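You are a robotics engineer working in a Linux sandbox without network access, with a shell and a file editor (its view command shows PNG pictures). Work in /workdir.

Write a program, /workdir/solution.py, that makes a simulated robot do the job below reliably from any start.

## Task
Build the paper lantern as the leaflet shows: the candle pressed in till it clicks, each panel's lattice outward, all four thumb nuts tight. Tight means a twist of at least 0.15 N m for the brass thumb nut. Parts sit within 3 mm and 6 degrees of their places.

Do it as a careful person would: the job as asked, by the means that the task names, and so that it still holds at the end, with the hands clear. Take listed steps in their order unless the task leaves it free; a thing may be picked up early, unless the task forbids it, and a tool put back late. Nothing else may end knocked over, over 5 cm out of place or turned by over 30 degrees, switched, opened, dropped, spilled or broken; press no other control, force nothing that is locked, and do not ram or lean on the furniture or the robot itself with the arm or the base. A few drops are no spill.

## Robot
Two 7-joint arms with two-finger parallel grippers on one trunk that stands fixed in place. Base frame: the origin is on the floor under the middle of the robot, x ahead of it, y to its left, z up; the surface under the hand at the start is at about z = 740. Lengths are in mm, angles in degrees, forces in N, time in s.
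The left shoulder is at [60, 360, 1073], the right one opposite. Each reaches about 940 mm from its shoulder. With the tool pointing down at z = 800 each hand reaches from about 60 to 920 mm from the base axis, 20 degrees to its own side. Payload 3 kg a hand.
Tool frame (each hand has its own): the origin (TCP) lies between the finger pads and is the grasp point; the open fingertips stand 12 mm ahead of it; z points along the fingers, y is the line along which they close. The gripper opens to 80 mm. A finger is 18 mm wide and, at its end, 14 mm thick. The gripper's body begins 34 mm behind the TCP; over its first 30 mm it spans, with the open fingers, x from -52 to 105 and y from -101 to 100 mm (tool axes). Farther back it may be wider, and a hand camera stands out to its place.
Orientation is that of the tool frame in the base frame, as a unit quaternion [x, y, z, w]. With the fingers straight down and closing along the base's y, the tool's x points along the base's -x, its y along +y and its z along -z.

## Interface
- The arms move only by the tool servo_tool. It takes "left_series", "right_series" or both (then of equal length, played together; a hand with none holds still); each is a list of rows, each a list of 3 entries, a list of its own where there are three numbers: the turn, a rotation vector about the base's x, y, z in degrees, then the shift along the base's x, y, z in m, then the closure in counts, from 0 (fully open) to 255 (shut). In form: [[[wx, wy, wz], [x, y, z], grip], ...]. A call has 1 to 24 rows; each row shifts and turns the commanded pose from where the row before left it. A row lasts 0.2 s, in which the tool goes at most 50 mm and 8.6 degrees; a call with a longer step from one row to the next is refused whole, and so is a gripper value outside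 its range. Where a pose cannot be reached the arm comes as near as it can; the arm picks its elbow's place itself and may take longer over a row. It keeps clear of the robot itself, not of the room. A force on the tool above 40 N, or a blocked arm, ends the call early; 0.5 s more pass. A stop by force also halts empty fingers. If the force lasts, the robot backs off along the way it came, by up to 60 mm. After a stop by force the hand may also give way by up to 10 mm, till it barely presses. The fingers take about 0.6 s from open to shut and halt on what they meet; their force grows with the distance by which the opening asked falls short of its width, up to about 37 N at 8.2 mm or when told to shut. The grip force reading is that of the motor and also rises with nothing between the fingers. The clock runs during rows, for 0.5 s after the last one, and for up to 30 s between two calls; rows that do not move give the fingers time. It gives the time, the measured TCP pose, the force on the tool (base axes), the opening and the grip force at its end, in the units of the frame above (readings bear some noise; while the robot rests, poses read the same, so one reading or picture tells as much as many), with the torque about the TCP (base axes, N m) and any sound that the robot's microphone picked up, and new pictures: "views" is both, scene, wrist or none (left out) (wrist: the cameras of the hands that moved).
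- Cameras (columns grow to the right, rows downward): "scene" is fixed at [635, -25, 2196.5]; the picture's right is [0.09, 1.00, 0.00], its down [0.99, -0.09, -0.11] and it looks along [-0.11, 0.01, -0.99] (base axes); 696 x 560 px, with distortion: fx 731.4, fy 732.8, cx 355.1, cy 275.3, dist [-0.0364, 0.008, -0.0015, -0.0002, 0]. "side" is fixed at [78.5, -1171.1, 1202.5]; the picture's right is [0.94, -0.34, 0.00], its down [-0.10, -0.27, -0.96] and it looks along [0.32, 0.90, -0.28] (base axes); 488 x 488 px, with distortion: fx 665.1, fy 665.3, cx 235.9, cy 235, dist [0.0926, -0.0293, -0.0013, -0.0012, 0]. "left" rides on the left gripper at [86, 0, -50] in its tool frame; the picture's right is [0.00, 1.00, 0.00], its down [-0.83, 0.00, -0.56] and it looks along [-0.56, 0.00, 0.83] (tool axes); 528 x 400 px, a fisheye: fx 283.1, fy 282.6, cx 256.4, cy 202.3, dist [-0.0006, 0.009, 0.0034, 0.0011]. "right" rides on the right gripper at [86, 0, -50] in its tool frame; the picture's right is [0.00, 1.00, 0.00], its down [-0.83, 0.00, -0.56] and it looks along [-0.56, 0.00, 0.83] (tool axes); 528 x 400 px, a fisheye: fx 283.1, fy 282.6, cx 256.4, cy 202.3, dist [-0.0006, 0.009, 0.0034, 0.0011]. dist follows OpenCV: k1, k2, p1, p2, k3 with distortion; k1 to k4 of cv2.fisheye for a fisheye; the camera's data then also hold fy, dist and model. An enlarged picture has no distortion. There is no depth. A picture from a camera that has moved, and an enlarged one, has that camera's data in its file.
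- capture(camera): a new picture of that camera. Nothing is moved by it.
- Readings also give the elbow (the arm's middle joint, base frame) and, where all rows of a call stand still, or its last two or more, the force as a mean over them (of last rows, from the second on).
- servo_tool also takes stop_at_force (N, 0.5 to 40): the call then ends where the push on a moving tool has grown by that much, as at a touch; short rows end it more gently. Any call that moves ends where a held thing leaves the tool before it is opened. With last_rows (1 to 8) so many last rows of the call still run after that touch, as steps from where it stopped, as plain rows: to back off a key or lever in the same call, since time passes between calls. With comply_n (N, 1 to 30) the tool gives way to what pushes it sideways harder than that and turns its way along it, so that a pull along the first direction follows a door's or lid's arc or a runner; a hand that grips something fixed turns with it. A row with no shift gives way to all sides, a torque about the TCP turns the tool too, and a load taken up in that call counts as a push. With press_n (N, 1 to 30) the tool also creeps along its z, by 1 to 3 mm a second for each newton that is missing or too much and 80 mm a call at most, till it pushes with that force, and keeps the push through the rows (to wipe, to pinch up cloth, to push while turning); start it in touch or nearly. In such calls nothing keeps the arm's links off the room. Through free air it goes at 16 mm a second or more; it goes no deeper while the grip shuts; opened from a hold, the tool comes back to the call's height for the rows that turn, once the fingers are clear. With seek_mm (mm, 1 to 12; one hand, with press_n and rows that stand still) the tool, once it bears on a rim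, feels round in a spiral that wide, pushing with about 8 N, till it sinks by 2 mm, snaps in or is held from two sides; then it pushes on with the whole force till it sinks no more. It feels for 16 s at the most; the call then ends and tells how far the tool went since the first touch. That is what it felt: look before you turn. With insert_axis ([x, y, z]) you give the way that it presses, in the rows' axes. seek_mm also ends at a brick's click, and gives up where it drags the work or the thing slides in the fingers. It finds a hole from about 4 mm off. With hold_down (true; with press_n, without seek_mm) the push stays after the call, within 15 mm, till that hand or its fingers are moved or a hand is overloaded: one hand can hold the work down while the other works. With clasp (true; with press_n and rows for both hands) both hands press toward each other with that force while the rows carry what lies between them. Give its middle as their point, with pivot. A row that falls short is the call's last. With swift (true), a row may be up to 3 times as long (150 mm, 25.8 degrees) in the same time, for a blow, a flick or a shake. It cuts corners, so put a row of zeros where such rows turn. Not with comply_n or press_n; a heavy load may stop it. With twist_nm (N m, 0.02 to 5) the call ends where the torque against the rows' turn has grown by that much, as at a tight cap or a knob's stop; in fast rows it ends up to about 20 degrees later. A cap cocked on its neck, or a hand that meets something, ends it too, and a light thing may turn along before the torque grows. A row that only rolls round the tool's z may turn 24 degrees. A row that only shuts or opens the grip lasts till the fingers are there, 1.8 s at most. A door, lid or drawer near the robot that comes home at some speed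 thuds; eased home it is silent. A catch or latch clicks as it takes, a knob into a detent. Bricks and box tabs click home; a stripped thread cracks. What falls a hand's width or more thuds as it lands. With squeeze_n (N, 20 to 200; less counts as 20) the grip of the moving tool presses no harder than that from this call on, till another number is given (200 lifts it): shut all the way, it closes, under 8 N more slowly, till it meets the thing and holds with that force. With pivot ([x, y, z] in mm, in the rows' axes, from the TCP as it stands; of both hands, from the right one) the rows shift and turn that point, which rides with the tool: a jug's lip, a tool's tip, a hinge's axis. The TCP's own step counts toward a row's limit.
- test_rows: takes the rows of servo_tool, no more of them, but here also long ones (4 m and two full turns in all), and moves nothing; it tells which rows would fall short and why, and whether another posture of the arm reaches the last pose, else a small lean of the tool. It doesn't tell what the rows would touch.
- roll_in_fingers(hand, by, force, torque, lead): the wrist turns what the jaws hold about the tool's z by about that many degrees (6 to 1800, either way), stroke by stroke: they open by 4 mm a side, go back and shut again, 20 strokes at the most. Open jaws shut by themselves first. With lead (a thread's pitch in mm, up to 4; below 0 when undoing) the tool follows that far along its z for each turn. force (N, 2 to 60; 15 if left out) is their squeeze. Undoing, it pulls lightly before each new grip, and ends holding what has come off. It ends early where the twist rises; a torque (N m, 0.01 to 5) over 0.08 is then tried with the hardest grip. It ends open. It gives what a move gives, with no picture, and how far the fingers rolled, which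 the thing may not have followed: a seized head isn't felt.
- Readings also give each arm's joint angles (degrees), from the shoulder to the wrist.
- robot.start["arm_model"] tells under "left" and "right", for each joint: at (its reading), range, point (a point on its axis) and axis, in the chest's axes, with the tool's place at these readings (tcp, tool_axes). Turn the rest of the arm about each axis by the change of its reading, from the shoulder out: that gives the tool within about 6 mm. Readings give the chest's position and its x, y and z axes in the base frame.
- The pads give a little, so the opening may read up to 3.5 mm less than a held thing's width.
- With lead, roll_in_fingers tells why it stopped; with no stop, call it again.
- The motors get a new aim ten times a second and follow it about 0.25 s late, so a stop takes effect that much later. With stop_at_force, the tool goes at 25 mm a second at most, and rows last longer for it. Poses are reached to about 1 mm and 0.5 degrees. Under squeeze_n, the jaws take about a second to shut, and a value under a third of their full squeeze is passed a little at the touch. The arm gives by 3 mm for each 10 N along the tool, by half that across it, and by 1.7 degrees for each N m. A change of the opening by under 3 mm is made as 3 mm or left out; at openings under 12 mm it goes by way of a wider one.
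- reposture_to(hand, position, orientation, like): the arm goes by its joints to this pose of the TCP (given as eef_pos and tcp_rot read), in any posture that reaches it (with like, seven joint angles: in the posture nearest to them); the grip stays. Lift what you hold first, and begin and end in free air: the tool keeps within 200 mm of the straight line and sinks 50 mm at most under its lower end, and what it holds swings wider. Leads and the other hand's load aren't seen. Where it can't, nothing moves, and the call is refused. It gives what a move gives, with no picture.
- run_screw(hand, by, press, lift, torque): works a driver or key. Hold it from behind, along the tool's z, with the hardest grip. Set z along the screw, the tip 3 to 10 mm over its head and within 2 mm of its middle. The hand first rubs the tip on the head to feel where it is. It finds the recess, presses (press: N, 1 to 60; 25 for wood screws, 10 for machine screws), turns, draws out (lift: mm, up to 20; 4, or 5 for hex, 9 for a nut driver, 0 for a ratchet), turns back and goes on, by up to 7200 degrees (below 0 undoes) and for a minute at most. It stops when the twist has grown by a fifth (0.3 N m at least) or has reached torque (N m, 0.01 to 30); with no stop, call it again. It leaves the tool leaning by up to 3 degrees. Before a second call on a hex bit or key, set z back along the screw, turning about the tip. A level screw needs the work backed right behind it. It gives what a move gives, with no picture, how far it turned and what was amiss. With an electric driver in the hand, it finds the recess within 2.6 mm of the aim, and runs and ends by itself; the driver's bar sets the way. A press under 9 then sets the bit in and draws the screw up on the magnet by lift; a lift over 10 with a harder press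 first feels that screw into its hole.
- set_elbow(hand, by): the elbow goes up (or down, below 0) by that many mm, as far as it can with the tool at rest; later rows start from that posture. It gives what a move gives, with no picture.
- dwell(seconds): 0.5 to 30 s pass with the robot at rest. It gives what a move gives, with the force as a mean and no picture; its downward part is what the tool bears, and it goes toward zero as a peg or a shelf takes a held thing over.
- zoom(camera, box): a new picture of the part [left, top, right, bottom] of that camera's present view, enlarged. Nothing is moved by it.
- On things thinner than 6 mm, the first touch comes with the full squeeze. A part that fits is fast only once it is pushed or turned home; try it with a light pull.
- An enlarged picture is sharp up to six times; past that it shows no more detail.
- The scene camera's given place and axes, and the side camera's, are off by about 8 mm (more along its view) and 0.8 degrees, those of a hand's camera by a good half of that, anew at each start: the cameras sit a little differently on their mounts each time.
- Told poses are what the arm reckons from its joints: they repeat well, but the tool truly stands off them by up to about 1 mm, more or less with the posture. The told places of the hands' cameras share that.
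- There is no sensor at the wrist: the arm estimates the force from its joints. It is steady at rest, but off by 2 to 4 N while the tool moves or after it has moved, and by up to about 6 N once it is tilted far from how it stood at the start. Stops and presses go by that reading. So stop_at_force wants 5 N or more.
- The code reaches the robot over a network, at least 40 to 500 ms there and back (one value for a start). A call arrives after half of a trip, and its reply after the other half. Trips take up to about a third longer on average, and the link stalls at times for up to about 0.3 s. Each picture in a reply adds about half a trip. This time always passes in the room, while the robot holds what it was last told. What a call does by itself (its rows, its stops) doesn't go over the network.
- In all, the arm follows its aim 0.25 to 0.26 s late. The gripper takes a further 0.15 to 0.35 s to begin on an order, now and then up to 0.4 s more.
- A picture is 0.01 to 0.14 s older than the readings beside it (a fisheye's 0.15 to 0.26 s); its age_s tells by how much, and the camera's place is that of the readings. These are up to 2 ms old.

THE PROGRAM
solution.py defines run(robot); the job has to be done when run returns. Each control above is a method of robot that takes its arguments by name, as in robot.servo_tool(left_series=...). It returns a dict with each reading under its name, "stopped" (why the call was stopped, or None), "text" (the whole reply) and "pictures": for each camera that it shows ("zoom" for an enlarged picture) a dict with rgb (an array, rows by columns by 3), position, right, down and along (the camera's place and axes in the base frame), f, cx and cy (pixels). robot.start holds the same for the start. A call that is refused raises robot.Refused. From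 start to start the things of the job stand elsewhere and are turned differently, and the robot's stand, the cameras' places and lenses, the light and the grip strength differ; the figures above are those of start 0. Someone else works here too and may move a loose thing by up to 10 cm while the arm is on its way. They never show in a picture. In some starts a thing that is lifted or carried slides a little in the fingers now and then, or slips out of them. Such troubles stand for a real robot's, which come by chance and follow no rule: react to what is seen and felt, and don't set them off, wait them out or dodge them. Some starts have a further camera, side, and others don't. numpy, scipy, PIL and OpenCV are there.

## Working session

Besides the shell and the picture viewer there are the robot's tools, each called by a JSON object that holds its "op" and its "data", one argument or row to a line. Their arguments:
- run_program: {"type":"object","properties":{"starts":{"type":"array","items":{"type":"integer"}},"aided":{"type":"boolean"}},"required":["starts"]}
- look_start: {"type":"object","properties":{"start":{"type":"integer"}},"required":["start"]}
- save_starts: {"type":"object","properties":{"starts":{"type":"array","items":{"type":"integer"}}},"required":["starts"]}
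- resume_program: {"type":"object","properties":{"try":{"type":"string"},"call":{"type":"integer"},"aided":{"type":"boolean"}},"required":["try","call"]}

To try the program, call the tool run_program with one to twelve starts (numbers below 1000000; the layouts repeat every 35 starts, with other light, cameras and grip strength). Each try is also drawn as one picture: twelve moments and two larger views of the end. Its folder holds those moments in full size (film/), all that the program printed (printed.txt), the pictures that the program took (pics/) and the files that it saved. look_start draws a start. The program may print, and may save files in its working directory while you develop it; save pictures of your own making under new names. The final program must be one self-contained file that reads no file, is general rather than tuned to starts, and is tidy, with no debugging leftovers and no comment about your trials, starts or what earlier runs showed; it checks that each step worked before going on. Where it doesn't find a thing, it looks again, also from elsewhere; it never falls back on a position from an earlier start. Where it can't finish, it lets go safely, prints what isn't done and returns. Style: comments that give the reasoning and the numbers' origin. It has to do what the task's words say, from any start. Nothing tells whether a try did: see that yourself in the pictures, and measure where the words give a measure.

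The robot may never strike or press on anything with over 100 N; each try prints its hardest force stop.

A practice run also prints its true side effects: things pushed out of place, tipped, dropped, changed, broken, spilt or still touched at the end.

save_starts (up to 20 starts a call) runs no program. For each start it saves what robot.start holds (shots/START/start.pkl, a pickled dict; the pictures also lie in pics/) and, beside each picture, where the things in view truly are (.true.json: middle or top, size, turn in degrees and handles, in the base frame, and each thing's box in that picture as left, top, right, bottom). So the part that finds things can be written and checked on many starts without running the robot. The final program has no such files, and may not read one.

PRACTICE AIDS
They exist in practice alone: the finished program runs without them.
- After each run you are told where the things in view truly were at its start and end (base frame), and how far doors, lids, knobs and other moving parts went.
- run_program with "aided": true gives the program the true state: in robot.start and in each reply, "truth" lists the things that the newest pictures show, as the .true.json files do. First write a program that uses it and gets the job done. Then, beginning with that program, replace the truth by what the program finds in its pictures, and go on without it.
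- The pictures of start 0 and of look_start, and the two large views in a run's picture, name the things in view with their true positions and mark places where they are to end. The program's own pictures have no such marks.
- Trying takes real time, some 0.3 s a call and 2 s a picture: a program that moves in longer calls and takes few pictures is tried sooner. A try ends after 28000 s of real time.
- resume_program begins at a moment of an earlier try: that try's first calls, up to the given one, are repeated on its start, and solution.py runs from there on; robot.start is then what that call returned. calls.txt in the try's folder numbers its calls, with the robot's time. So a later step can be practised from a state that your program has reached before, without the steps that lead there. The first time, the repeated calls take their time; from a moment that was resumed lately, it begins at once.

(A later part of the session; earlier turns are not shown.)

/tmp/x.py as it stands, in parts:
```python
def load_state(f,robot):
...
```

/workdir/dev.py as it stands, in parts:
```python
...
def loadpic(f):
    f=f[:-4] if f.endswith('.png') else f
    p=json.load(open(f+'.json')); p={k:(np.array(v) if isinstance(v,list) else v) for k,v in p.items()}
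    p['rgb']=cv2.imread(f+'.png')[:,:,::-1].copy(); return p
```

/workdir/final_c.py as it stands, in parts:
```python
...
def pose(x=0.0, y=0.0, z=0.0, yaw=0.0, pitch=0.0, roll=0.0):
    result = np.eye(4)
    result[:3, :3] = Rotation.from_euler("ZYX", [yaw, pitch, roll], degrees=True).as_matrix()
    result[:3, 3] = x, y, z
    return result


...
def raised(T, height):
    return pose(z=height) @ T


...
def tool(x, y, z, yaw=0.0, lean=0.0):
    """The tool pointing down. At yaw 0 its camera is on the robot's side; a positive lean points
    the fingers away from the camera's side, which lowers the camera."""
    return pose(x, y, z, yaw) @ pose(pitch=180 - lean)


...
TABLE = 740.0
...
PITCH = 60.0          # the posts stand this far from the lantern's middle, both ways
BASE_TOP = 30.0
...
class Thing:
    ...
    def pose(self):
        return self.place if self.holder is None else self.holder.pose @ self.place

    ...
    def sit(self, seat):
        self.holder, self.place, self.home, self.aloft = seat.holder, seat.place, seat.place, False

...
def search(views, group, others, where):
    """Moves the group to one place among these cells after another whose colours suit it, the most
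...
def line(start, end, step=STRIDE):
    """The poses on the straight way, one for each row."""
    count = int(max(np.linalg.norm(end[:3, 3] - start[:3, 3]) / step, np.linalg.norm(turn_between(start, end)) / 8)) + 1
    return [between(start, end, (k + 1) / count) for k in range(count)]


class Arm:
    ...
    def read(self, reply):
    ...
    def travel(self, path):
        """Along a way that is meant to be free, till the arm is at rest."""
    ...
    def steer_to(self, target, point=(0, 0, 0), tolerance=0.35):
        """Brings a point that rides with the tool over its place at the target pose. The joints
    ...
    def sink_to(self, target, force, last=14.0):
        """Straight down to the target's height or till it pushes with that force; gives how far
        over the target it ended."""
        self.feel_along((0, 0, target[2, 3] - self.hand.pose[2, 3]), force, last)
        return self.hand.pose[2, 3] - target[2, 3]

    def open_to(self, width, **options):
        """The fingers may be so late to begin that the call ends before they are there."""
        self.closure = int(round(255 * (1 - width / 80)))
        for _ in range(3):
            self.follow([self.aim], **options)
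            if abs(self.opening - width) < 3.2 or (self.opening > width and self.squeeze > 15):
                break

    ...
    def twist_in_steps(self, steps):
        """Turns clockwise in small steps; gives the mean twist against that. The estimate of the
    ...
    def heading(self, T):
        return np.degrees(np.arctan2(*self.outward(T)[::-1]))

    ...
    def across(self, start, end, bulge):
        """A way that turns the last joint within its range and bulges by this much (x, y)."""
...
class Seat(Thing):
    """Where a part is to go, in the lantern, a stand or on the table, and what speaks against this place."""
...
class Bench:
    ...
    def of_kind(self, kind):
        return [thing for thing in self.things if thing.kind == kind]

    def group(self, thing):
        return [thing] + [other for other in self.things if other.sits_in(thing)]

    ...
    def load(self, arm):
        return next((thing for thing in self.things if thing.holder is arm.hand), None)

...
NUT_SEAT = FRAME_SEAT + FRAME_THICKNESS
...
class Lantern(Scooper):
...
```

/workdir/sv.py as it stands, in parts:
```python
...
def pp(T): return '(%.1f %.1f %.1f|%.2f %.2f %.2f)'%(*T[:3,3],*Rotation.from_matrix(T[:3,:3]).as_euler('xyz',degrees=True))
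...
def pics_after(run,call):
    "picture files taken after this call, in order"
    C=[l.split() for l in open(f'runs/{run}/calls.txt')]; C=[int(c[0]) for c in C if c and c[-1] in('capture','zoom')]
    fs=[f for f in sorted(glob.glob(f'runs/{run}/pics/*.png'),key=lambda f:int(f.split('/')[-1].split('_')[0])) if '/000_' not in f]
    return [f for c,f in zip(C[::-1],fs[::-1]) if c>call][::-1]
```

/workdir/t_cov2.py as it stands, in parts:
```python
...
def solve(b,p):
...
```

```bash
cd /workdir && cat src/d_arm.py
```

```text
# ---------------------------------------------------------------------------------------------
# An arm
# ---------------------------------------------------------------------------------------------

UPPER_ARM, FOREARM = 327.0, 393.0   # from the arm's model
EASY_STRETCH, FULL_STRETCH = 708.0, 716.5   # straight, they make 719
STRIDE = 35.0                       # a row may go 50 mm and 8.6 degrees


class Setback(Exception):
    """A step did not work out; it may be tried again."""


def between(start, end, share):
    result = np.eye(4)
    result[:3, :3] = Rotation.from_rotvec(turn_between(start, end) * share, degrees=True).as_matrix() @ start[:3, :3]
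    result[:3, 3] = start[:3, 3] + (end[:3, 3] - start[:3, 3]) * share
    return result


def line(start, end, step=STRIDE):
    """The poses on the straight way, one for each row."""
    count = int(max(np.linalg.norm(end[:3, 3] - start[:3, 3]) / step, np.linalg.norm(turn_between(start, end)) / 8)) + 1
    return [between(start, end, (k + 1) / count) for k in range(count)]


class Arm:
    def __init__(self, robot, name):
        self.robot, self.name = robot, name
        self.side = 1 if name == "left" else -1
        self.shoulder = np.array([60.0, 360.0 * self.side, 1073.0])
        self.parking = tool(400, 560 * self.side, 1120)      # out of the other arm's way and of its camera's sight
        self.hand = Thing("hand", np.eye(4), solids=[])      # holds what the fingers hold
        self.mount = Thing("camera", MOUNT, solids=[])       # where the camera truly sits
        self.told_mount = MOUNT                              # and where the robot takes it to sit
        self.bias = np.zeros(3)                              # from the readings to the camera's data
        self.balance = self.lens = None
        self.own_view = self.tips = None                     # a picture of the fingertips, and their model
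        self.closure = 0
        self.longest = EASY_STRETCH
        self.fork_radius = 50.5
        self.clicked = False                                 # whether a click has been heard yet
        self.stuck = False                                   # whether it has fallen short in its present posture
        self.read(robot.start)
        self.easy_posture = self.joints
        # Rows count from the pose last commanded, and the joints stick by up to 0.5 mm short of
        # that, so the commanded pose is kept apart from the measured one.
        self.aim = self.hand.pose

    def read(self, reply):
        measured = pose(*self.bias + reply[self.name + "_eef_pos"])
        measured[:3, :3] = Rotation.from_quat(reply[self.name + "_tcp_rot"]).as_matrix()
        self.hand.pose = measured
        self.opening = reply[self.name + "_opening"]
        self.squeeze = reply[self.name + "_finger_force"]
        self.torque = np.array(reply[self.name + "_ft_torque"])
        self.joints = list(reply[self.name + "_joint angles"])
        self.clicked |= "snap" in (reply.get("heard") or "")
        self.reply = reply

    def rows(self, path, start):
        return {self.name + "_series": [
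            [turn_between(a, b).tolist(), ((b[:3, 3] - a[:3, 3]) / 1000).tolist(), self.closure]
            for a, b in zip([start, *path], path)]}

    def follow(self, path, **options):
        """Goes through these poses; gives why it was stopped, or None."""
        for first in range(0, len(path), 24):
            part = path[first:first + 24]
            self.read(self.robot.servo_tool(**self.rows(part, self.aim), **options))
            if self.reply["stopped"]:
                self.aim = self.hand.pose
                if "forearm" in self.reply["stopped"]:   # it needs more room than was reckoned
                    self.fork_radius = min(self.fork_radius + 10, 82)
                return self.reply["stopped"]
            self.aim = part[-1]
        return None

    def move(self, target, step=STRIDE, **options):
        return self.follow(line(self.aim, target, step), **options)

    def travel(self, path):
        """Along a way that is meant to be free, till the arm is at rest."""
        stopped = self.follow([*path, path[-1]])
        if stopped:
            raise Setback(f"the {self.name} arm was stopped on its way: {stopped}")
        if np.linalg.norm(self.hand.pose[:3, 3] - self.aim[:3, 3]) > 8:
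            self.aim, self.stuck = self.hand.pose, True
            raise Setback(f"the {self.name} arm fell short of its goal")

    def steer_to(self, target, point=(0, 0, 0), tolerance=0.35):
        """Brings a point that rides with the tool over its place at the target pose. The joints
        stick short of their aim, so the aim is shifted by most of what is still missing."""
        lag = self.aim[:3, 3] - self.hand.pose[:3, 3]
        aim = pose(*lag) @ target
        for _ in range(6):
            stopped = self.follow([*line(self.aim, aim, 10), aim])
            if stopped:
                raise Setback(f"the {self.name} arm was stopped while it lined up: {stopped}")
            miss = apply(target, point) - apply(self.hand.pose, point)
            if np.linalg.norm(miss[:2]) < tolerance:
                break
            aim = pose(*0.7 * miss.clip(-3, 3)) @ aim
        if np.linalg.norm(miss) > 5:
            self.aim, self.stuck = self.hand.pose, True
            raise Setback(f"the {self.name} arm fell short while it lined up")

    def feel_along(self, shift, force, last=14.0):
        """Moves by this much or till it pushes with that force; tells whether it does. A stop comes
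        0.25 s late, which adds 20 N at full speed, so the last mm are taken at 10 mm a second."""
        end = pose(*shift) @ self.aim
        near = between(self.aim, end, max(0.0, 1 - last / max(np.linalg.norm(shift), 1)))
        return self.follow(line(self.aim, near, 5) + line(near, end, 2), stop_at_force=force) is not None

    def sink_to(self, target, force, last=14.0):
        """Straight down to the target's height or till it pushes with that force; gives how far
        over the target it ended."""
        self.feel_along((0, 0, target[2, 3] - self.hand.pose[2, 3]), force, last)
        return self.hand.pose[2, 3] - target[2, 3]

    def open_to(self, width, **options):
        """The fingers may be so late to begin that the call ends before they are there."""
        self.closure = int(round(255 * (1 - width / 80)))
        for _ in range(3):
            self.follow([self.aim], **options)
            if abs(self.opening - width) < 3.2 or (self.opening > width and self.squeeze > 15):
                break

    def roll(self, by, torque):
        """Turns a nut down its thread of 1 mm; gives why that ended early, if it did. The fingers end open."""
        self.read(self.robot.roll_in_fingers(hand=self.name, by=by, force=15, torque=torque, lead=1.0))
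        self.aim, self.closure = self.hand.pose, int(255 * (1 - self.opening / 80))
        return self.reply["stopped"] or ""

    def flipped(self):
        """With the tool along the forearm the wrist can turn over; rows then run it into its ends."""
        return abs(self.joints[4]) > 100

    def wound_up(self):
        """With the upper arm upright, the first and third joints can run against each other to their
        ends, or the elbow can swing out backward."""
        return max(abs(self.joints[0]), abs(self.joints[2])) > 80 or self.joints[1] < -38 or self.flipped()

    def reposture(self, T):
        """The robot may not find a way at its first go; nothing has moved then."""
        for _ in range(6):
            with suppress(self.robot.Refused):
                self.read(self.robot.reposture_to(hand=self.name, position=T[:3, 3].tolist(), like=self.easy_posture,
                                                  orientation=Rotation.from_matrix(T[:3, :3]).as_quat().tolist()))
                self.aim, self.stuck = self.hand.pose, False
                return
        raise Setback(f"the {self.name} arm finds no way to a better posture")

    def twist_in_steps(self, steps):
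        """Turns clockwise in small steps; gives the mean twist against that. The estimate of the
        torque and the wrist's give of 1.7 degrees per N m both tell it, each to about 0.08 N m at
        a time. The pads creep, so it is read right after each step; the first takes up the play."""
        readings = []
        for _ in range(steps):
            self.follow([turned(self.aim, -4)])
            readings.append((self.torque[2], turn_between(self.aim, self.hand.pose)[2] / 1.7))
        return np.mean(readings[1:])

    def outward(self, T):
        return unit(T[:2, 3] - self.shoulder[:2])

    def heading(self, T):
        return np.degrees(np.arctan2(*self.outward(T)[::-1]))

    def wrist_turn(self, T):
        """About what the last joint reads at this pose: the tool's yaw against the arm's heading."""
        return (self.side * (tool_yaw(T) - self.heading(T)) + 225) % 360 - 225

    def wrist(self, T):
        """It lies 207 mm behind the TCP and from there 88 mm across the tool, toward the shoulder."""
        behind = T[:3, 3] - 207 * T[:3, 2]
        inward = self.shoulder - behind
        return behind + 88 * unit(inward - (inward @ T[:3, 2]) * T[:3, 2])

    def stretch(self, T):
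        return np.linalg.norm(self.wrist(T) - self.shoulder)

    def wrist_bend(self, T):
        """About what the last joint but one reads: by how much the forearm points farther out than the tool."""
        wrist, toward_elbow = self.forearm(T, 1.0)
        return np.degrees(np.arcsin(toward_elbow @ unit(wrist - apply(T, (0, 0, -207)))))

    def reaches(self, T):
        """The last joint turns from -209 to 119 degrees, the one before down to -33; some of that is spared."""
        return 230 < self.stretch(T) < self.longest + 1 and -198 < self.wrist_turn(T) < 108 and self.wrist_bend(T) > -22

    def pulled_in(self, T):
        """The pose moved toward the shoulder as far as it takes to be in reach."""
        return pose(*-1.1 * max(self.stretch(T) - self.longest + 2, 0) * self.outward(T)) @ T

    def forearm(self, T, share=0.7):
        """From the wrist toward the elbow, which is taken to stand at this share of its full height."""
        wrist = self.wrist(T)
        span, back = np.linalg.norm(self.shoulder - wrist), unit(self.shoulder - wrist)
        rise = share * np.arccos(min(1.0, (FOREARM ** 2 + span ** 2 - UPPER_ARM ** 2) / (2 * FOREARM * span)))
        return wrist, np.cos(rise) * back + np.sin(rise) * unit(np.array([0, 0, 1]) - back[2] * back)

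    def fork(self, T):
        """The forearm holds the wrist from the robot's inner side: the middles of balls that make up
        that bulge. The arm picks its elbow's place itself, which swings them round the tool."""
        behind = T[:3, 3] - 207 * T[:3, 2]
        back = unit(self.wrist(T) - behind)
        inner = self.side * np.cross(back, T[:3, 2])
        swung = np.outer(np.exp(1j * np.radians([5, -10, -25])), [88, 88 + 40j, 88 + 80j]).ravel()
        return behind + np.outer(swung.real, back) + np.outer(swung.imag, inner)

    def across(self, start, end, bulge):
        """A way that turns the last joint within its range and bulges by this much (x, y)."""
        first = self.wrist_turn(start)
        if distance(start, self.aim) < 1:   # near the joint's ends only its reading tells which of them it is
            first += 360 * round((self.joints[6] - first) / 360)
        turn = self.side * (self.wrist_turn(end) - first) + self.heading(end) - self.heading(start)
        unturned = turned(end, -turn)
        count = 1 + int(max((np.linalg.norm(end[:3, 3] - start[:3, 3]) + 3 * np.linalg.norm(bulge)) / STRIDE,
                            (abs(turn) + np.linalg.norm(turn_between(start, unturned))) / 8))
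        way = []
        for share in np.arange(1, count + 1) / count:
            T = turned(between(start, unturned, share), turn * share)
            way.append(pose(*bulge * np.sin(np.pi * share)) @ T)
        return way

    def lookout(self, point, turn, height, short=86.0, lean=0.0):
        """The tool at this wrist turn and height, its camera that far short of the point."""
        yaw, leaning = self.heading(pose(*point)) + self.side * turn, tool(0, 0, 0, 0, lean)
        return self.pulled_in(pose(*point[:2], height, yaw) @ pose(-(leaning @ MOUNT)[0, 3] - short) @ leaning)

    def would_follow(self, *legs):
        """The robot's own word on a way. It takes 24 rows and two full turns, so it is told every
        few poses of each leg, and the leg's end."""
        step = max(3, 1 + sum(map(len, legs)) // (24 - len(legs)))
        path = [T for leg in legs for T in leg[::-step][::-1]]
        turns = np.cumsum([np.linalg.norm(turn_between(a, b)) for a, b in zip([self.aim, *path], path)])
        verdict = self.robot.test_rows(**self.rows(path[:np.searchsorted(turns, 700)], self.aim))
        return not any("fall short" in key for key in verdict)

    def view(self, picture):
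        """The readings and the camera's data differ on the tool's place by a steady 0.6 mm or so, and
        by 0.3 at random. More than 1.4 comes from the mount. Parts are measured by the camera's
        data, so the readings are brought in line with these."""
        if self.balance is None:
            self.balance, self.lens = colour_balance(picture), Lens(picture)
            offset = apply(inverse(self.hand.pose @ MOUNT), np.array(picture["position"]))
            self.told_mount = MOUNT @ pose(*offset * (np.abs(offset) > 1.4))
        view = View(picture, self.told_mount, self.mount, self.balance, hand_solids(self.opening))
        self.bias[:2] += 0.2 * (view.tool - self.hand.pose)[:2, 3].clip(-1, 1)
        self.hand.pose = view.tool
        return view

    def look(self):
        return self.view(self.robot.capture(camera=self.name)["pictures"][self.name])

    def zoom(self, points, margin=8):
        """An enlarged picture of these points, or the wide one if they fill most of it."""
        lens = self.lens
        pixels = lens.project(apply(inverse(self.hand.pose @ self.mount.pose), points))
        pixels = np.clip(pixels, 0, lens.size)
        half = np.maximum(np.ptp(pixels, axis=0) / 2 + margin, 36)
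        if (half > 0.42 * lens.size).any():
            return self.look()
        middle = np.clip((pixels.min(0) + pixels.max(0)) / 2, half, lens.size - half)
        part = [int(v) for v in (*(middle - half), *(middle + half))]
        return self.view(self.robot.zoom(camera=self.name, box=part)["pictures"]["zoom"])
```

```bash
cd /workdir && for s in 182 187; do echo == $s; python3 - <<E
L=[l.split() for l in open('runs/080_start$s/calls.txt')]
i0=next(i for i,l in enumerate(L) if l[-1]=='roll_in_fingers')-25
out=[];prev=None
for i,l in enumerate(L[i0:],i0):
    n=l[-1]; c={'servo_tool':'s','zoom':'Z','capture':'C','test_rows':'t','roll_in_fingers':'R','reposture_to':'P'}[n]
    if c=='R': out.append(f" [R{l[0]} {float(l[1])-float(L[i-1][1]):.0f}s] ")
    elif c=='t': out.append(f"\n t{l[0]} ")
    else: out.append(c)
print(''.join(out))
E
done
```

```text
== 182
Zs
 t382 ssZ
 t386 ssZssssZssZsZsssss [R405 43s] Zssss [R411 43s] Zsss [R416 44s] ZsssssssssssssssssssssssssZ
 t444 ssZssssZssZsZsss [R461 42s] Zssssss [R469 44s] Zsss [R474 43s] ZssssssssssssssssssssssssssZ
 t503 ssZssssZssssCsCsCsZsZsZ
 t527 ssZ
 t531 sssssZssZsZsssssss [R550 50s] Zsss [R555 43s] Zssss [R561 43s] ZssssssssssssssssssssssssssZ
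 t590 ssZsssssZssssss
 t606 sssZ
 t611 ssssssZsssssssssssCsCsCsZsZsZ
 t641 ssZsssssZssZsZsssssss [R663 41s] Zssss [R669 43s] Zsss [R674 43s] ZsssssssssssssssssssssssssZs
== 187
Z
 t480 ssZ
 t484 ssssssZssZsZsssssss [R504 52s] Zsss [R509 43s] Zsss [R514 43s] ZssssssssssssssssssssssssssZ
 t543 ssZssssZssZsZsss [R560 42s] Zssss [R566 44s] Zsss [R571 43s] ZssssssssssssssssssssssssssZ
 t600 ssZ
 t604 ssssssZssZsZss [R619 52s] Zsss [R624 43s] Zsss [R629 43s] ZsssssssssssssssssssssssssZ
 t657 ssZ
 t661 ssssssZssssCsCsCsZsZsZ
 t684 ssZssssZsssssssCsCsCsZsZsZ
 t711 ssZssssZssZsZss [R727 52s] Zssss [R733 42s] Zsss [R738 43s] ZsssssssssssssssssssssssssZs
```

```bash
cd /workdir && cat > t_tw.py <<'E'
from sv import *
import cv2
ims=[]
for run,calls in (('080_start182',(405,411,416,461,469,474,550,555,561,663,669,674)),('080_start187',(504,509,514,560,566,571,619,624,629,727,733,738))):
    row=[]
    for c in calls:
        f=pics_after(run,c)[0]; p=loadpic(f); o=np.array(p['position']); a=np.array(p['along'])
        print(run,c,f.split('/')[-1],(o+a*(922-o[2])/a[2]).round())
        row.append(cv2.resize(p['rgb'][:,:,::-1],(260,260)))
    ims+= [np.hstack(row[:6]),np.hstack(row[6:])]
cv2.imwrite('m.png',np.vstack(ims))
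E
python3 t_tw.py 2>/dev/null; grep -h "twist_in_steps\|bears_twist" runs/072_start*/log.txt | cut -c1-80 | head -24
```

```text
080_start182 405 452_zoom.png [463. 161. 922.]
080_start182 411 459_zoom.png [457. 164. 922.]
080_start182 416 465_zoom.png [458. 163. 922.]
080_start182 461 512_zoom.png [398.  60. 922.]
080_start182 469 521_zoom.png [394.  66. 922.]
080_start182 474 526_zoom.png [394.  66. 922.]
080_start182 550 605_zoom.png [523. -76. 922.]
080_start182 555 610_zoom.png [502.   6. 922.]
080_start182 561 617_zoom.png [502.   7. 922.]
080_start182 663 721_zoom.png [573. 103. 922.]
080_start182 669 728_zoom.png [565. 105. 922.]
080_start182 674 733_zoom.png [565. 105. 922.]
080_start187 504 554_zoom.png [452. -56. 922.]
080_start187 509 559_zoom.png [429.  24. 922.]
080_start187 514 565_zoom.png [428.  24. 922.]
080_start187 560 613_zoom.png [369. -51. 922.]
080_start187 566 619_zoom.png [338. -53. 922.]
080_start187 571 625_zoom.png [338. -54. 922.]
080_start187 619 674_zoom.png [ 521. -144.  922.]
080_start187 624 679_zoom.png [517. -61. 922.]
080_start187 629 685_zoom.png [516. -60. 922.]
080_start187 727 785_zoom.png [ 452. -227.  922.]
080_start187 733 792_zoom.png [ 429. -138.  922.]
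080_start187 738 797_zoom.png [ 428. -138.  922.]
 428    950     twist_in_steps right 7 => -0.06
 440    962     twist_in_steps right 11 => 0.19
 441    963     bears_twist  right nut(462.4 128.6 912.3|-37.1 0.0 0.0) => True
 486   1165     twist_in_steps left 7 => 0.04
 498   1176     twist_in_steps left 11 => 0.20
 499   1178     bears_twist  left nut(390.8 33.8 914.5|-37.5 0.0 0.0) => True
 544   1379     twist_in_steps right 7 => -0.12
 556   1390     twist_in_steps right 11 => 0.10
 557   1391     bears_twist  right nut(558.0 55.5 912.5|-37.5 0.0 0.0) => True
 633   1646     twist_in_steps right 7 => -0.07
 645   1658     twist_in_steps right 11 => 0.23
 646   1658     bears_twist  right nut(483.6 -39.8 912.6|-38.3 0.0 0.0) => True
 460   1155     twist_in_steps right 7 => -0.08
 472   1169     twist_in_steps right 11 => 0.17
 473   1171     bears_twist  right nut(453.5 72.9 913.9|-29.4 0.0 0.0) => True
 521   1398     twist_in_steps right 7 => -0.11
 533   1413     twist_in_steps right 11 => 0.12
 534   1414     bears_twist  right nut(511.3 176.1 912.8|-29.2 0.0 0.0) => True
 580   1643     twist_in_steps right 7 => -0.14
 592   1656     twist_in_steps right 11 => 0.17
 593   1658     bears_twist  right nut(406.9 234.2 912.6|-29.8 0.0 0.0) => True
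 656   1904     twist_in_steps right 7 => -0.04
 668   1918     twist_in_steps right 11 => 0.16
 669   1919     bears_twist  right nut(347.7 129.9 913.0|-29.2 0.0 0.0) => True
```

View /workdir/m.png

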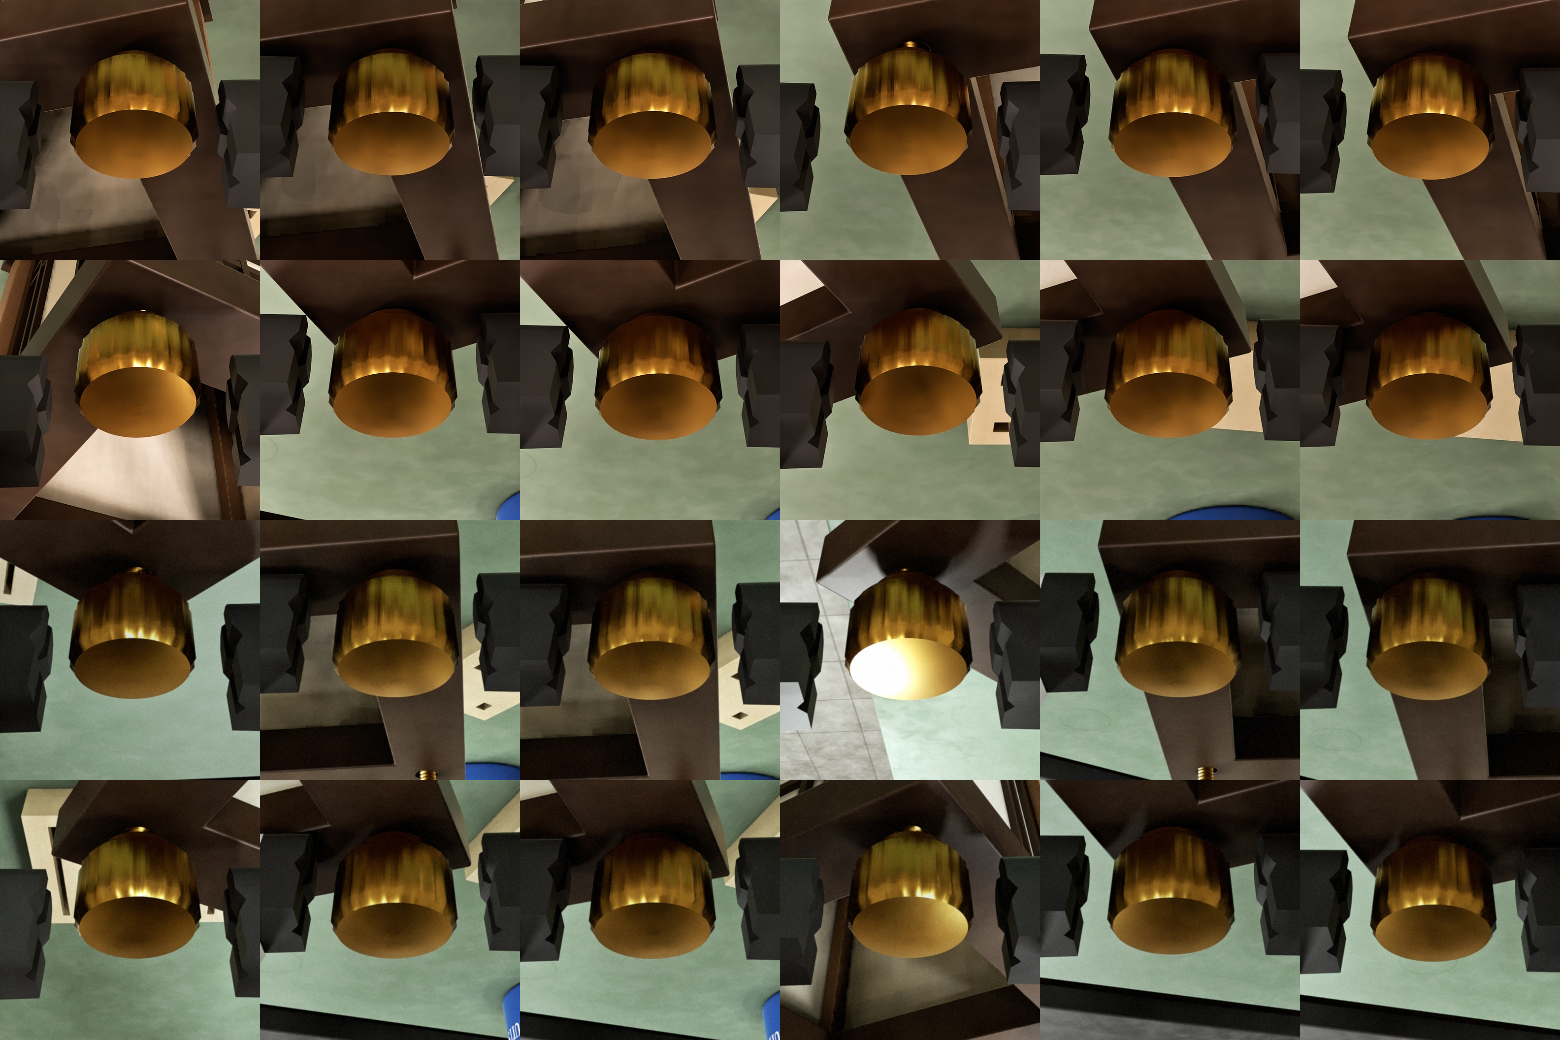

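```bash
cd /workdir && python3 - <<'E'
import glob,re,numpy as np
rows=[]
for f in sorted(glob.glob('runs/0[67]*_start*/log.txt')):
    n=0;rolls=[];tw=[];air=None
    for l in open(f):
        if '> tighten' in l: rolls=[];tw=[];n+=1
        m=re.search(r' roll (.*?) ([\d.]+|None) (\d+|None) \[',l)
        if m: rolls.append(('S' if m.group(1)!='None' else '')+m.group(2))
        m=re.search(r'twist_in_steps \w+ (\d+) => (\S+)',l)
        if m:
            if m.group(1)=='7': air=float(m.group(2))
            else: tw.append((len(rolls),round(float(m.group(2))-air,2)))
        if 'bears_twist' in l and 'True' in l: rows.append((f.split('/')[1],n,rolls[:],tw[:]))
print(len(rows))
from collections import Counter
print(Counter(len(r[2]) for r in rows)); print(Counter(any(x[0]=='S' for x in r[2]) for r in rows))
last=np.array([r[3][-1][1] for r in rows]); print(np.histogram(last,np.arange(.14,.44,.02)))
first=np.array([r[3][-1][1] for r in rows if r[1]==1]); print('first nuts',np.histogram(first,np.arange(.14,.44,.02))[0])
print('failed',sorted(t[1] for r in rows for t in r[3][:-1]))
for r in rows:
    if r[3][-1][1]<0.19 or len(r[3])>1: print(r)
E
grep -m6 " roll " runs/072_start160/log.txt | cut -c1-250
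```

```text
194
Counter({3: 191, 4: 2, 5: 1})
Counter({False: 186, True: 8})
(array([ 2, 17, 25, 35, 26, 23, 17, 17, 13,  7,  5,  5,  0,  0]), array([0.14, 0.16, 0.18, 0.2 , 0.22, 0.24, 0.26, 0.28, 0.3 , 0.32, 0.34,
       0.36, 0.38, 0.4 , 0.42]))
first nuts [ 0  6  6  7 10  5  4  6  2  1  3  0  0  0]
failed [-0.06, 0.08, 0.09, 0.1, 0.1, 0.1, 0.11, 0.11, 0.11, 0.11, 0.11, 0.12, 0.12, 0.12, 0.13, 0.13, 0.13, 0.13, 0.13, 0.14, 0.14, 0.14, 0.14, 0.14, 0.14, 0.14, 0.14, 0.14, 0.15, 0.15, 0.15, 0.15]
('062_start116', 1, ['720.0', '720.0', '720.0'], [(3, 0.15), (3, 0.19)])
('062_start118', 4, ['720.0', '720.0', '720.0'], [(3, 0.13), (3, 0.28)])
('062_start119', 2, ['720.0', '720.0', '720.0'], [(3, 0.15)])
('062_start119', 3, ['720.0', '720.0', '720.0'], [(3, 0.17)])
('062_start121', 1, ['720.0', '720.0', '720.0', 'S110.0'], [(3, -0.06), (4, 0.34)])
('062_start121', 3, ['720.0', '720.0', '720.0'], [(3, 0.14), (3, 0.28)])
('066_start125', 4, ['720.0', '720.0', '720.0'], [(3, 0.17)])
('066_start127', 2, ['720.0', '720.0', '720.0'], [(3, 0.17)])
('066_start127', 4, ['720.0', '720.0', '720.0'], [(3, 0.14), (3, 0.2)])
('066_start128', 1, ['720.0', '720.0', '720.0'], [(3, 0.16)])
('066_start128', 3, ['720.0', '720.0', '720.0'], [(3, 0.18)])
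('066_start130', 2, ['720.0', '720.0', '720.0'], [(3, 0.18)])
('066_start131', 2, ['720.0', '720.0', '720.0'], [(3, 0.16)])
('066_start131', 4, ['720.0', '720.0', '720.0'], [(3, 0.14), (3, 0.2)])
('067_start137', 1, ['720.0', '720.0', '720.0'], [(3, 0.13), (3, 0.31)])
('067_start138', 1, ['720.0', '720.0', '720.0'], [(3, 0.17)])
('067_start138', 2, ['720.0', '720.0', '720.0', '720.0'], [(3, 0.12), (3, 0.14), (3, 0.13), (3, 0.14), (4, 0.11), (4, 0.19)])
('067_start141', 1, ['720.0', '720.0', '720.0'], [(3, 0.17)])
('067_start142', 2, ['720.0', '720.0', '720.0'], [(3, 0.15)])
('067_start144', 1, ['720.0', '720.0', '720.0'], [(3, 0.15), (3, 0.2)])
('067_start144', 2, ['720.0', '720.0', '720.0'], [(3, 0.15), (3, 0.16)])
('067_start145', 1, ['720.0', '720.0', '720.0'], [(3, 0.13), (3, 0.14), (3, 0.17)])
('067_start145', 3, ['720.0', '720.0', '720.0', 'S39.0', '720.0'], [(3, 0.15), (3, 0.11), (3, 0.08), (3, 0.14), (4, 0.1), (4, 0.12), (4, 0.11), (4, 0.11), (5, 0.1), (5, 0.13), (5, 0.09), (5, 0.19)])
('067_start145', 4, ['720.0', '720.0', '720.0'], [(3, 0.17)])
('072_start149', 2, ['720.0', '720.0', '720.0'], [(3, 0.16)])
('072_start160', 2, ['720.0', '720.0', '720.0'], [(3, 0.18)])
('072_start161', 1, ['720.0', '720.0', '720.0'], [(3, 0.16)])
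('072_start161', 2, ['720.0', '720.0', '720.0'], [(3, 0.18)])
('072_start162', 3, ['720.0', '720.0', '720.0'], [(3, 0.11), (3, 0.24)])
('072_start162', 4, ['720.0', '720.0', '720.0'], [(3, 0.18)])
('072_start163', 1, ['720.0', '720.0', '720.0'], [(3, 0.14), (3, 0.16)])
('072_start163', 3, ['720.0', '720.0', '720.0'], [(3, 0.18)])
('072_start168', 2, ['720.0', '720.0', '720.0'], [(3, 0.14), (3, 0.16)])
('072_start168', 3, ['720.0', '720.0', '720.0'], [(3, 0.17)])
('074_start178', 2, ['720.0', '720.0', 'S681.0'], [(3, 0.16)])
('074_start178', 3, ['720.0', '720.0', '720.0'], [(3, 0.18)])
('074_start179', 3, ['720.0', '720.0', '720.0'], [(3, 0.16)])
('079_start179', 4, ['720.0', '720.0', '720.0'], [(3, 0.12), (3, 0.1), (3, 0.2)])
 383    749     roll None 720.0 5 [511.0, -10.4, 937.5] F [0.8, 0.0, -0.7] T [-0.24, -0.13, 0.19] None
 389    800     roll None 720.0 5 [510.6, -10.1, 928.2] F [-0.1, -0.2, -0.2] T [-0.11, -0.22, 0.02] None
 394    849     roll None 720.0 5 [511.2, -9.4, 927.3] F [1.1, -0.8, -0.5] T [-0.14, -0.23, -0.19] None
 440    961     roll None 720.0 6 [511.0, -179.7, 935.3] F [1.2, -0.9, 0.0] T [-0.01, -0.16, 0.17] None
 446   1010     roll None 720.0 5 [511.3, -179.8, 927.7] F [0.3, -0.1, 0.6] T [-0.07, -0.1, -0.17] None
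 451   1060     roll None 720.0 5 [511.6, -178.0, 928.1] F [1.5, 0.8, 0.0] T [-0.46, -0.08, 0.05] None
```

```bash
cd /workdir && cat > x_tight.py <<'E'
def run(robot):
    b=Lantern(robot)
    def truth(cam):
        T=robot.capture(camera=cam)['truth']
        return sum(T.values(),[]) if isinstance(T,dict) else T
    T=truth('scene'); print(T[0])
    nuts=[np.array(t.get('middle',t.get('top'))) for t in T if 'nut' in t['name']]
    nuts.sort(key=lambda p:np.hypot(p[0]-492,p[1]-130))
    arm=b.arms[1]; arm.open_to(37)
    def state(p):
        out=[]
        for t in truth('left'):
            m=np.array(t.get('middle',t.get('top')))
            if 'frame' in t['name'] or 'base' in t['name'] or np.hypot(*(m-p)[:2])<10: out.append((t['name'][-5:],[v for k,v in t.items() if 'turn' in k or 'yaw' in k],float(m[2])))
        return out
    for p in nuts[:2]:
        top=tool(p[0],p[1],1040,arm.heading(pose(*p))+40-45*arm.side); low=raised(top,TABLE+NUT_SEAT+16-1040)
        arm.travel(arm.across(arm.aim,top,np.zeros(2))); arm.travel(line(arm.aim,raised(low,25))); arm.steer_to(raised(low,25),tolerance=0.4); arm.sink_to(low,8)
        print('nut',p,state(p))
        air=arm.twist_in_steps(9); arm.open_to(0,squeeze_n=200); print(' air %.2f'%air,'grip',arm.opening,arm.squeeze,state(p))
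        for k in range(4):
            print(' twist %.2f'%(arm.twist_in_steps(5)-air),state(p))
        arm.open_to(37); arm.travel(line(arm.aim,raised(arm.aim,110))); print(' after',state(p))
E
cat final_c.py x_tight.py > solution.py; python3 -c "import ast;ast.parse(open('solution.py').read())"; tail -2 runs/080_start182/calls.txt; python3 -c "
import json,glob;print(json.load(open(glob.glob('shots/0/**/*scene*.true.json',recursive=True)[0])).__repr__()[:500])"
cat > t_192.py <<'E'
from t_cov2 import *
def state():
    f=sorted(glob.glob('runs/066_start122/step*.pkl'),key=lambda f:int(f.split('step')[1][:-4]))[8]
    b=load_state(f); base=b.base; base.place=pose(380,41,740,-127)
    for t in b.things: print(t.kind,pp(t.pose),t.holder and t.holder.kind)
    return b
if __name__=='__main__': state()
E
python3 t_192.py 2>/dev/null
```

```text
701 1677.4 s zoom
702 1682.5 s servo_tool
{'time_s': 0.0, 'things': [{'name': 'lantern base', 'centre': [503.0, -68.0, 760.0], 'size': [150.0, 150.0, 41.0], 'yaw': 88.0, 'tilt': 0, 'foot_top_z': [740.0, 781.0], 'box': [281, 251, 362, 332]}, {'name': 'lantern post', 'centre': [644.0, -164.0, 835.0], 'size': [20.0, 20.0, 170.0], 'yaw': 16.0, 'tilt': 0, 'foot_top_z': [750.0, 920.0], 'box': [265, 361, 285, 376]}, {'name': 'paper panel', 'centre': [642.0, 225.0, 812.0], 'size': [109.0, 4.0, 129.0], 'yaw': -100.0, 'tilt': 2, 'foot_top_z': [74
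base (380.0 41.0 740.0|0.00 0.00 -127.00) None
post stand (635.2 -93.9 740.0|0.00 0.00 9.74) None
post (464.2 53.1 770.0|-0.04 -0.06 143.03) base
post (295.6 29.6 770.0|0.11 -0.19 -37.12) base
post (391.8 -42.9 770.0|-0.11 -0.25 51.98) base
post (368.2 125.6 770.0|0.06 -0.07 -127.38) base
panel stand (703.1 258.4 740.0|0.00 0.00 -79.25) None
panel (416.1 88.9 770.0|0.44 0.00 142.74) base
panel (683.7 254.7 748.0|-1.98 -0.00 -79.14) panel stand
panel (722.9 262.4 748.0|1.89 0.00 -78.90) panel stand
panel (427.9 4.9 770.0|-0.17 0.00 52.91) base
frame (681.1 502.4 740.0|0.00 0.00 -49.75) None
candle (380.0 41.0 772.5|0.00 0.00 -37.00) base
nut (767.5 -228.0 740.0|0.00 0.00 5.56) None
nut (550.7 83.5 740.0|0.00 0.00 -4.48) None
nut (310.0 110.0 740.0|0.00 0.00 31.64) None
nut (491.0 75.1 740.0|0.00 0.00 -6.88) None
```

```bash
cd /workdir && sed -i "s/t.get('middle',t.get('top'))/t['centre']/g" x_tight.py && python3 - <<'E'
s=open('/workdir/x_tight.py').read()
s=s.replace("return sum(T.values(),[]) if isinstance(T,dict) else T","return sum([v for v in T.values() if isinstance(v,list)],[]) if isinstance(T,dict) else T")
s=s.replace("nuts.sort(key=lambda p:np.hypot(p[0]-492,p[1]-130))","print(nuts); nuts=[np.array([492.,130,922]),np.array([426.,30,922])]")
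open('/workdir/x_tight.py','w').write(s)
E
cat final_c.py x_tight.py > solution.py
cat > t_192.py <<'E'
from t_cov2 import *
def state():
    f=sorted(glob.glob('runs/066_start122/step*.pkl'),key=lambda f:int(f.split('step')[1][:-4]))[8]
    b=load_state(f); base=b.base; base.place=pose(380,41,740,-127)
    P=b.of_kind('panel'); b.fitted=[t for t in b.fitted if t.kind!='panel']
    for p,k in zip(P,(0,1,2)):
        p.sit(Seat(pose(yaw=90*k)@pose(0,-PITCH,BASE_TOP),base)); b.fitted.append(p)
    for n,xy in zip(b.of_kind('nut'),((315,-60),(768,-227),(310,-225),(532,-109))): n.place=pose(*xy,740)
    return b,P[3]
if __name__=='__main__':
  for yaw in (42,-48):
    b,p=state(); p.holder=None; p.place=pose(456,169,740,yaw)@pose(-64.5,0,2.25,90,0,90)
    print([pp(q.pose) for q in b.of_kind('panel')]); print(solve(b,p))
E
OMP_NUM_THREADS=1 python3 t_192.py 2>/dev/null; python3 - <<'E'
from PIL import Image
import glob
fs=sorted(glob.glob('/workdir/runs/080_start192/film/*'));print(fs)
E
awk '$1>280' runs/080_start192/calls.txt | awk '{c=substr($4,1,1); if(c=="z")c="Z"; if(c=="t")printf "\n%s %ss ",$1,$2; printf "%s",c}'
```

```text
['(332.1 77.1 770.0|0.00 0.00 -127.00)', '(343.9 -6.9 770.0|0.00 0.00 -37.00)', '(427.9 4.9 770.0|0.00 0.00 53.00)', '(408.1 125.8 742.2|90.00 0.00 132.00)']
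(-1, [], '')
['(332.1 77.1 770.0|0.00 0.00 -127.00)', '(343.9 -6.9 770.0|0.00 0.00 -37.00)', '(427.9 4.9 770.0|0.00 0.00 53.00)', '(412.8 216.9 742.2|90.00 0.00 42.00)']
(1, [], 'ssss!')
['/workdir/runs/080_start192/film/00_0s.png', '/workdir/runs/080_start192/film/01_23s.png', '/workdir/runs/080_start192/film/02_68s.png', '/workdir/runs/080_start192/film/03_124s.png', '/workdir/runs/080_start192/film/04_165s.png', '/workdir/runs/080_start192/film/05_210s.png', '/workdir/runs/080_start192/film/06_321s.png', '/workdir/runs/080_start192/film/07_397s.png', '/workdir/runs/080_start192/film/08_494s.png', '/workdir/runs/080_start192/film/09_616s.png', '/workdir/runs/080_start192/film/10_859s.png', '/workdir/runs/080_start192/film/11_985s.png']
sZssr
286 599.6s tssZsssssssscscscsZsZsZsZ
311 653.5s tssZsssssZZsZssZssssssZssZ
337 695.7s tssZssssssZZsZssZsssssZssrssZssssssssscsscscscsZsZsZsssssssscscscsZsZsZssssssssscscscsZsZsZsssssssssscscscscsZsZsZsr
```

{"op": "resume_program", "data": {
  "try": "080_start182",
  "call": 702,
  "aided": true
}}

```text
start 182: the program ran to its end; ended at 1766 s after 91 calls; force stops 0; side effects: none; picture: runs/081_start182/film.png
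truly, at the start (base frame, mm): lantern base middle [556.0, 25.0, 760.0], turned 178.0 degrees; lantern post middle [749.0, -110.0, 835.0], turned 25.0 degrees; paper panel middle [583.0, 290.0, 812.0], turned -115.0 degrees; lantern post middle [774.0, -164.0, 835.0], turned -65.0 degrees; paper panel middle [623.0, 271.0, 812.0], turned -115.0 degrees; lantern post middle [828.0, -139.0, 835.0], turned 115.0 degrees; paper panel middle [656.0, 256.0, 812.0], turned -115.0 degrees; lantern post middle [803.0, -85.0, 835.0], turned -155.0 degrees; paper panel middle [696.0, 237.0, 812.0], turned -115.0 degrees; lantern top frame middle [607.0, 487.0, 747.0], turned -6.0 degrees; candle middle [435.0, -145.0, 758.0], turned -175.0 degrees; brass thumb nut middle [557.0, -295.0, 748.0], turned 19.0 degrees; brass thumb nut middle [649.0, -284.0, 748.0], turned -71.0 degrees; brass thumb nut middle [592.0, -118.0, 748.0], turned 68.0 degrees; brass thumb nut middle [836.0, -341.0, 748.0], turned 68.0 degrees; panel stand middle [639.0, 263.0, 753.0], turned -115.0 degrees
truly, at the end (base frame, mm): lantern base middle [509.0, 47.0, 760.0], turned 147.0 degrees; lantern post middle [526.0, -36.0, 837.0], turned 53.0 degrees; paper panel middle [476.0, -3.0, 834.0], turned -33.0 degrees; lantern post middle [426.0, 30.0, 837.0], turned -38.0 degrees; paper panel middle [542.0, 97.0, 834.0], turned 147.0 degrees; lantern post middle [592.0, 64.0, 837.0], turned 142.0 degrees; paper panel middle [559.0, 14.0, 834.0], turned 57.0 degrees; lantern post middle [492.0, 131.0, 837.0], turned -122.0 degrees; paper panel middle [459.0, 81.0, 834.0], turned -123.0 degrees; lantern top frame middle [509.0, 47.0, 907.0], turned -34.0 degrees; candle middle [509.0, 47.0, 800.0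], turned -176.0 degrees; brass thumb nut middle [426.0, 30.0, 922.0], turned 71.0 degrees; brass thumb nut middle [492.0, 131.0, 922.0], turned -35.0 degrees; brass thumb nut middle [526.0, -36.0, 922.0], turned 10.0 degrees; brass thumb nut middle [592.0, 64.0, 922.0], turned 130.0 degrees; panel stand middle [638.0, 264.0, 753.0], turned -116.0 degrees
{'name': 'lantern base', 'centre': [509.0, 47.0, 760.0], 'size': [150.0, 150.0, 41.0], 'yaw': 147.0, 'tilt': 0, 'foot_top_z': [740.0, 781.0]}
[array([426.,  30., 922.]), array([492., 130., 922.]), array([526., -36., 922.]), array([592.,  64., 922.])]
nut [492. 130. 922.] [(' base', [147.0], 760.0), (' post', [-122.0], 837.0), ('frame', [-34.0], 907.0), ('b nut', [-32.0], 922.0)]
 air 0.02 grip 23.0 44.4 [(' base', [147.0], 760.0), (' post', [-122.0], 837.0), ('frame', [-34.0], 907.0), ('b nut', [-32.0], 922.0)]
 twist 0.40 [(' base', [147.0], 760.0), (' post', [-122.0], 837.0), ('frame', [-34.0], 907.0), ('b nut', [-33.0], 922.0)]
 twist 0.21 [(' base', [147.0], 760.0), (' post', [-122.0], 837.0), ('frame', [-34.0], 907.0), ('b nut', [-33.0], 922.0)]
 twist 0.34 [(' base', [147.0], 760.0), (' post', [-122.0], 837.0), ('frame', [-34.0], 907.0), ('b nut', [-34.0], 922.0)]
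 twist 0.39 [(' base', [147.0], 760.0), (' post', [-122.0], 837.0), ('frame', [-34.0], 907.0), ('b nut', [-35.0], 922.0)]
 after [(' base', [147.0], 760.0), (' post', [-122.0], 837.0), ('frame', [-34.0], 907.0), ('b nut', [-35.0], 922.0)]
nut [426.  30. 922.] [(' base', [147.0], 760.0), (' post', [-37.0], 837.0), ('frame', [-34.0], 907.0), ('b nut', [78.0], 922.0)]
 air 0.09 grip 22.7 44.9 [(' base', [147.0], 760.0), (' post', [-37.0], 837.0), ('frame', [-34.0], 907.0), ('b nut', [79.0], 922.0)]
 twist 0.41 [(' base', [147.0], 760.0), (' post', [-37.0], 837.0), ('frame', [-34.0], 907.0), ('b nut', [74.0], 922.0)]
 twist 0.15 [(' base', [147.0], 760.0), (' post', [-37.0], 837.0), ('frame', [-34.0], 907.0), ('b nut', [73.0], 922.0)]
 twist 0.35 [(' base', [147.0], 760.0), (' post', [-37.0], 837.0), ('frame', [-34.0], 907.0), ('b nut', [72.0], 922.0)]
 twist 0.31 [(' base', [147.0], 760.0), (' post', [-38.0], 837.0), ('frame', [-34.0], 907.0), ('b nut', [71.0], 922.0)]
 after [(' base', [147.0], 760.0), (' post', [-38.0], 837.0), ('frame', [-34.0], 907.0), ('b nut', [71.0], 922.0)]
```

```bash
cd /workdir && cp final_c.py solution.py
```

```text
(no output)
```

```bash
cd /workdir && cmp solution.py final_c.py && cmp solution.py runs/080_start181/solution.py && echo same_as_tested; ls runs | tail -2
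```

```text
same_as_tested
080_start192
081_start182
```

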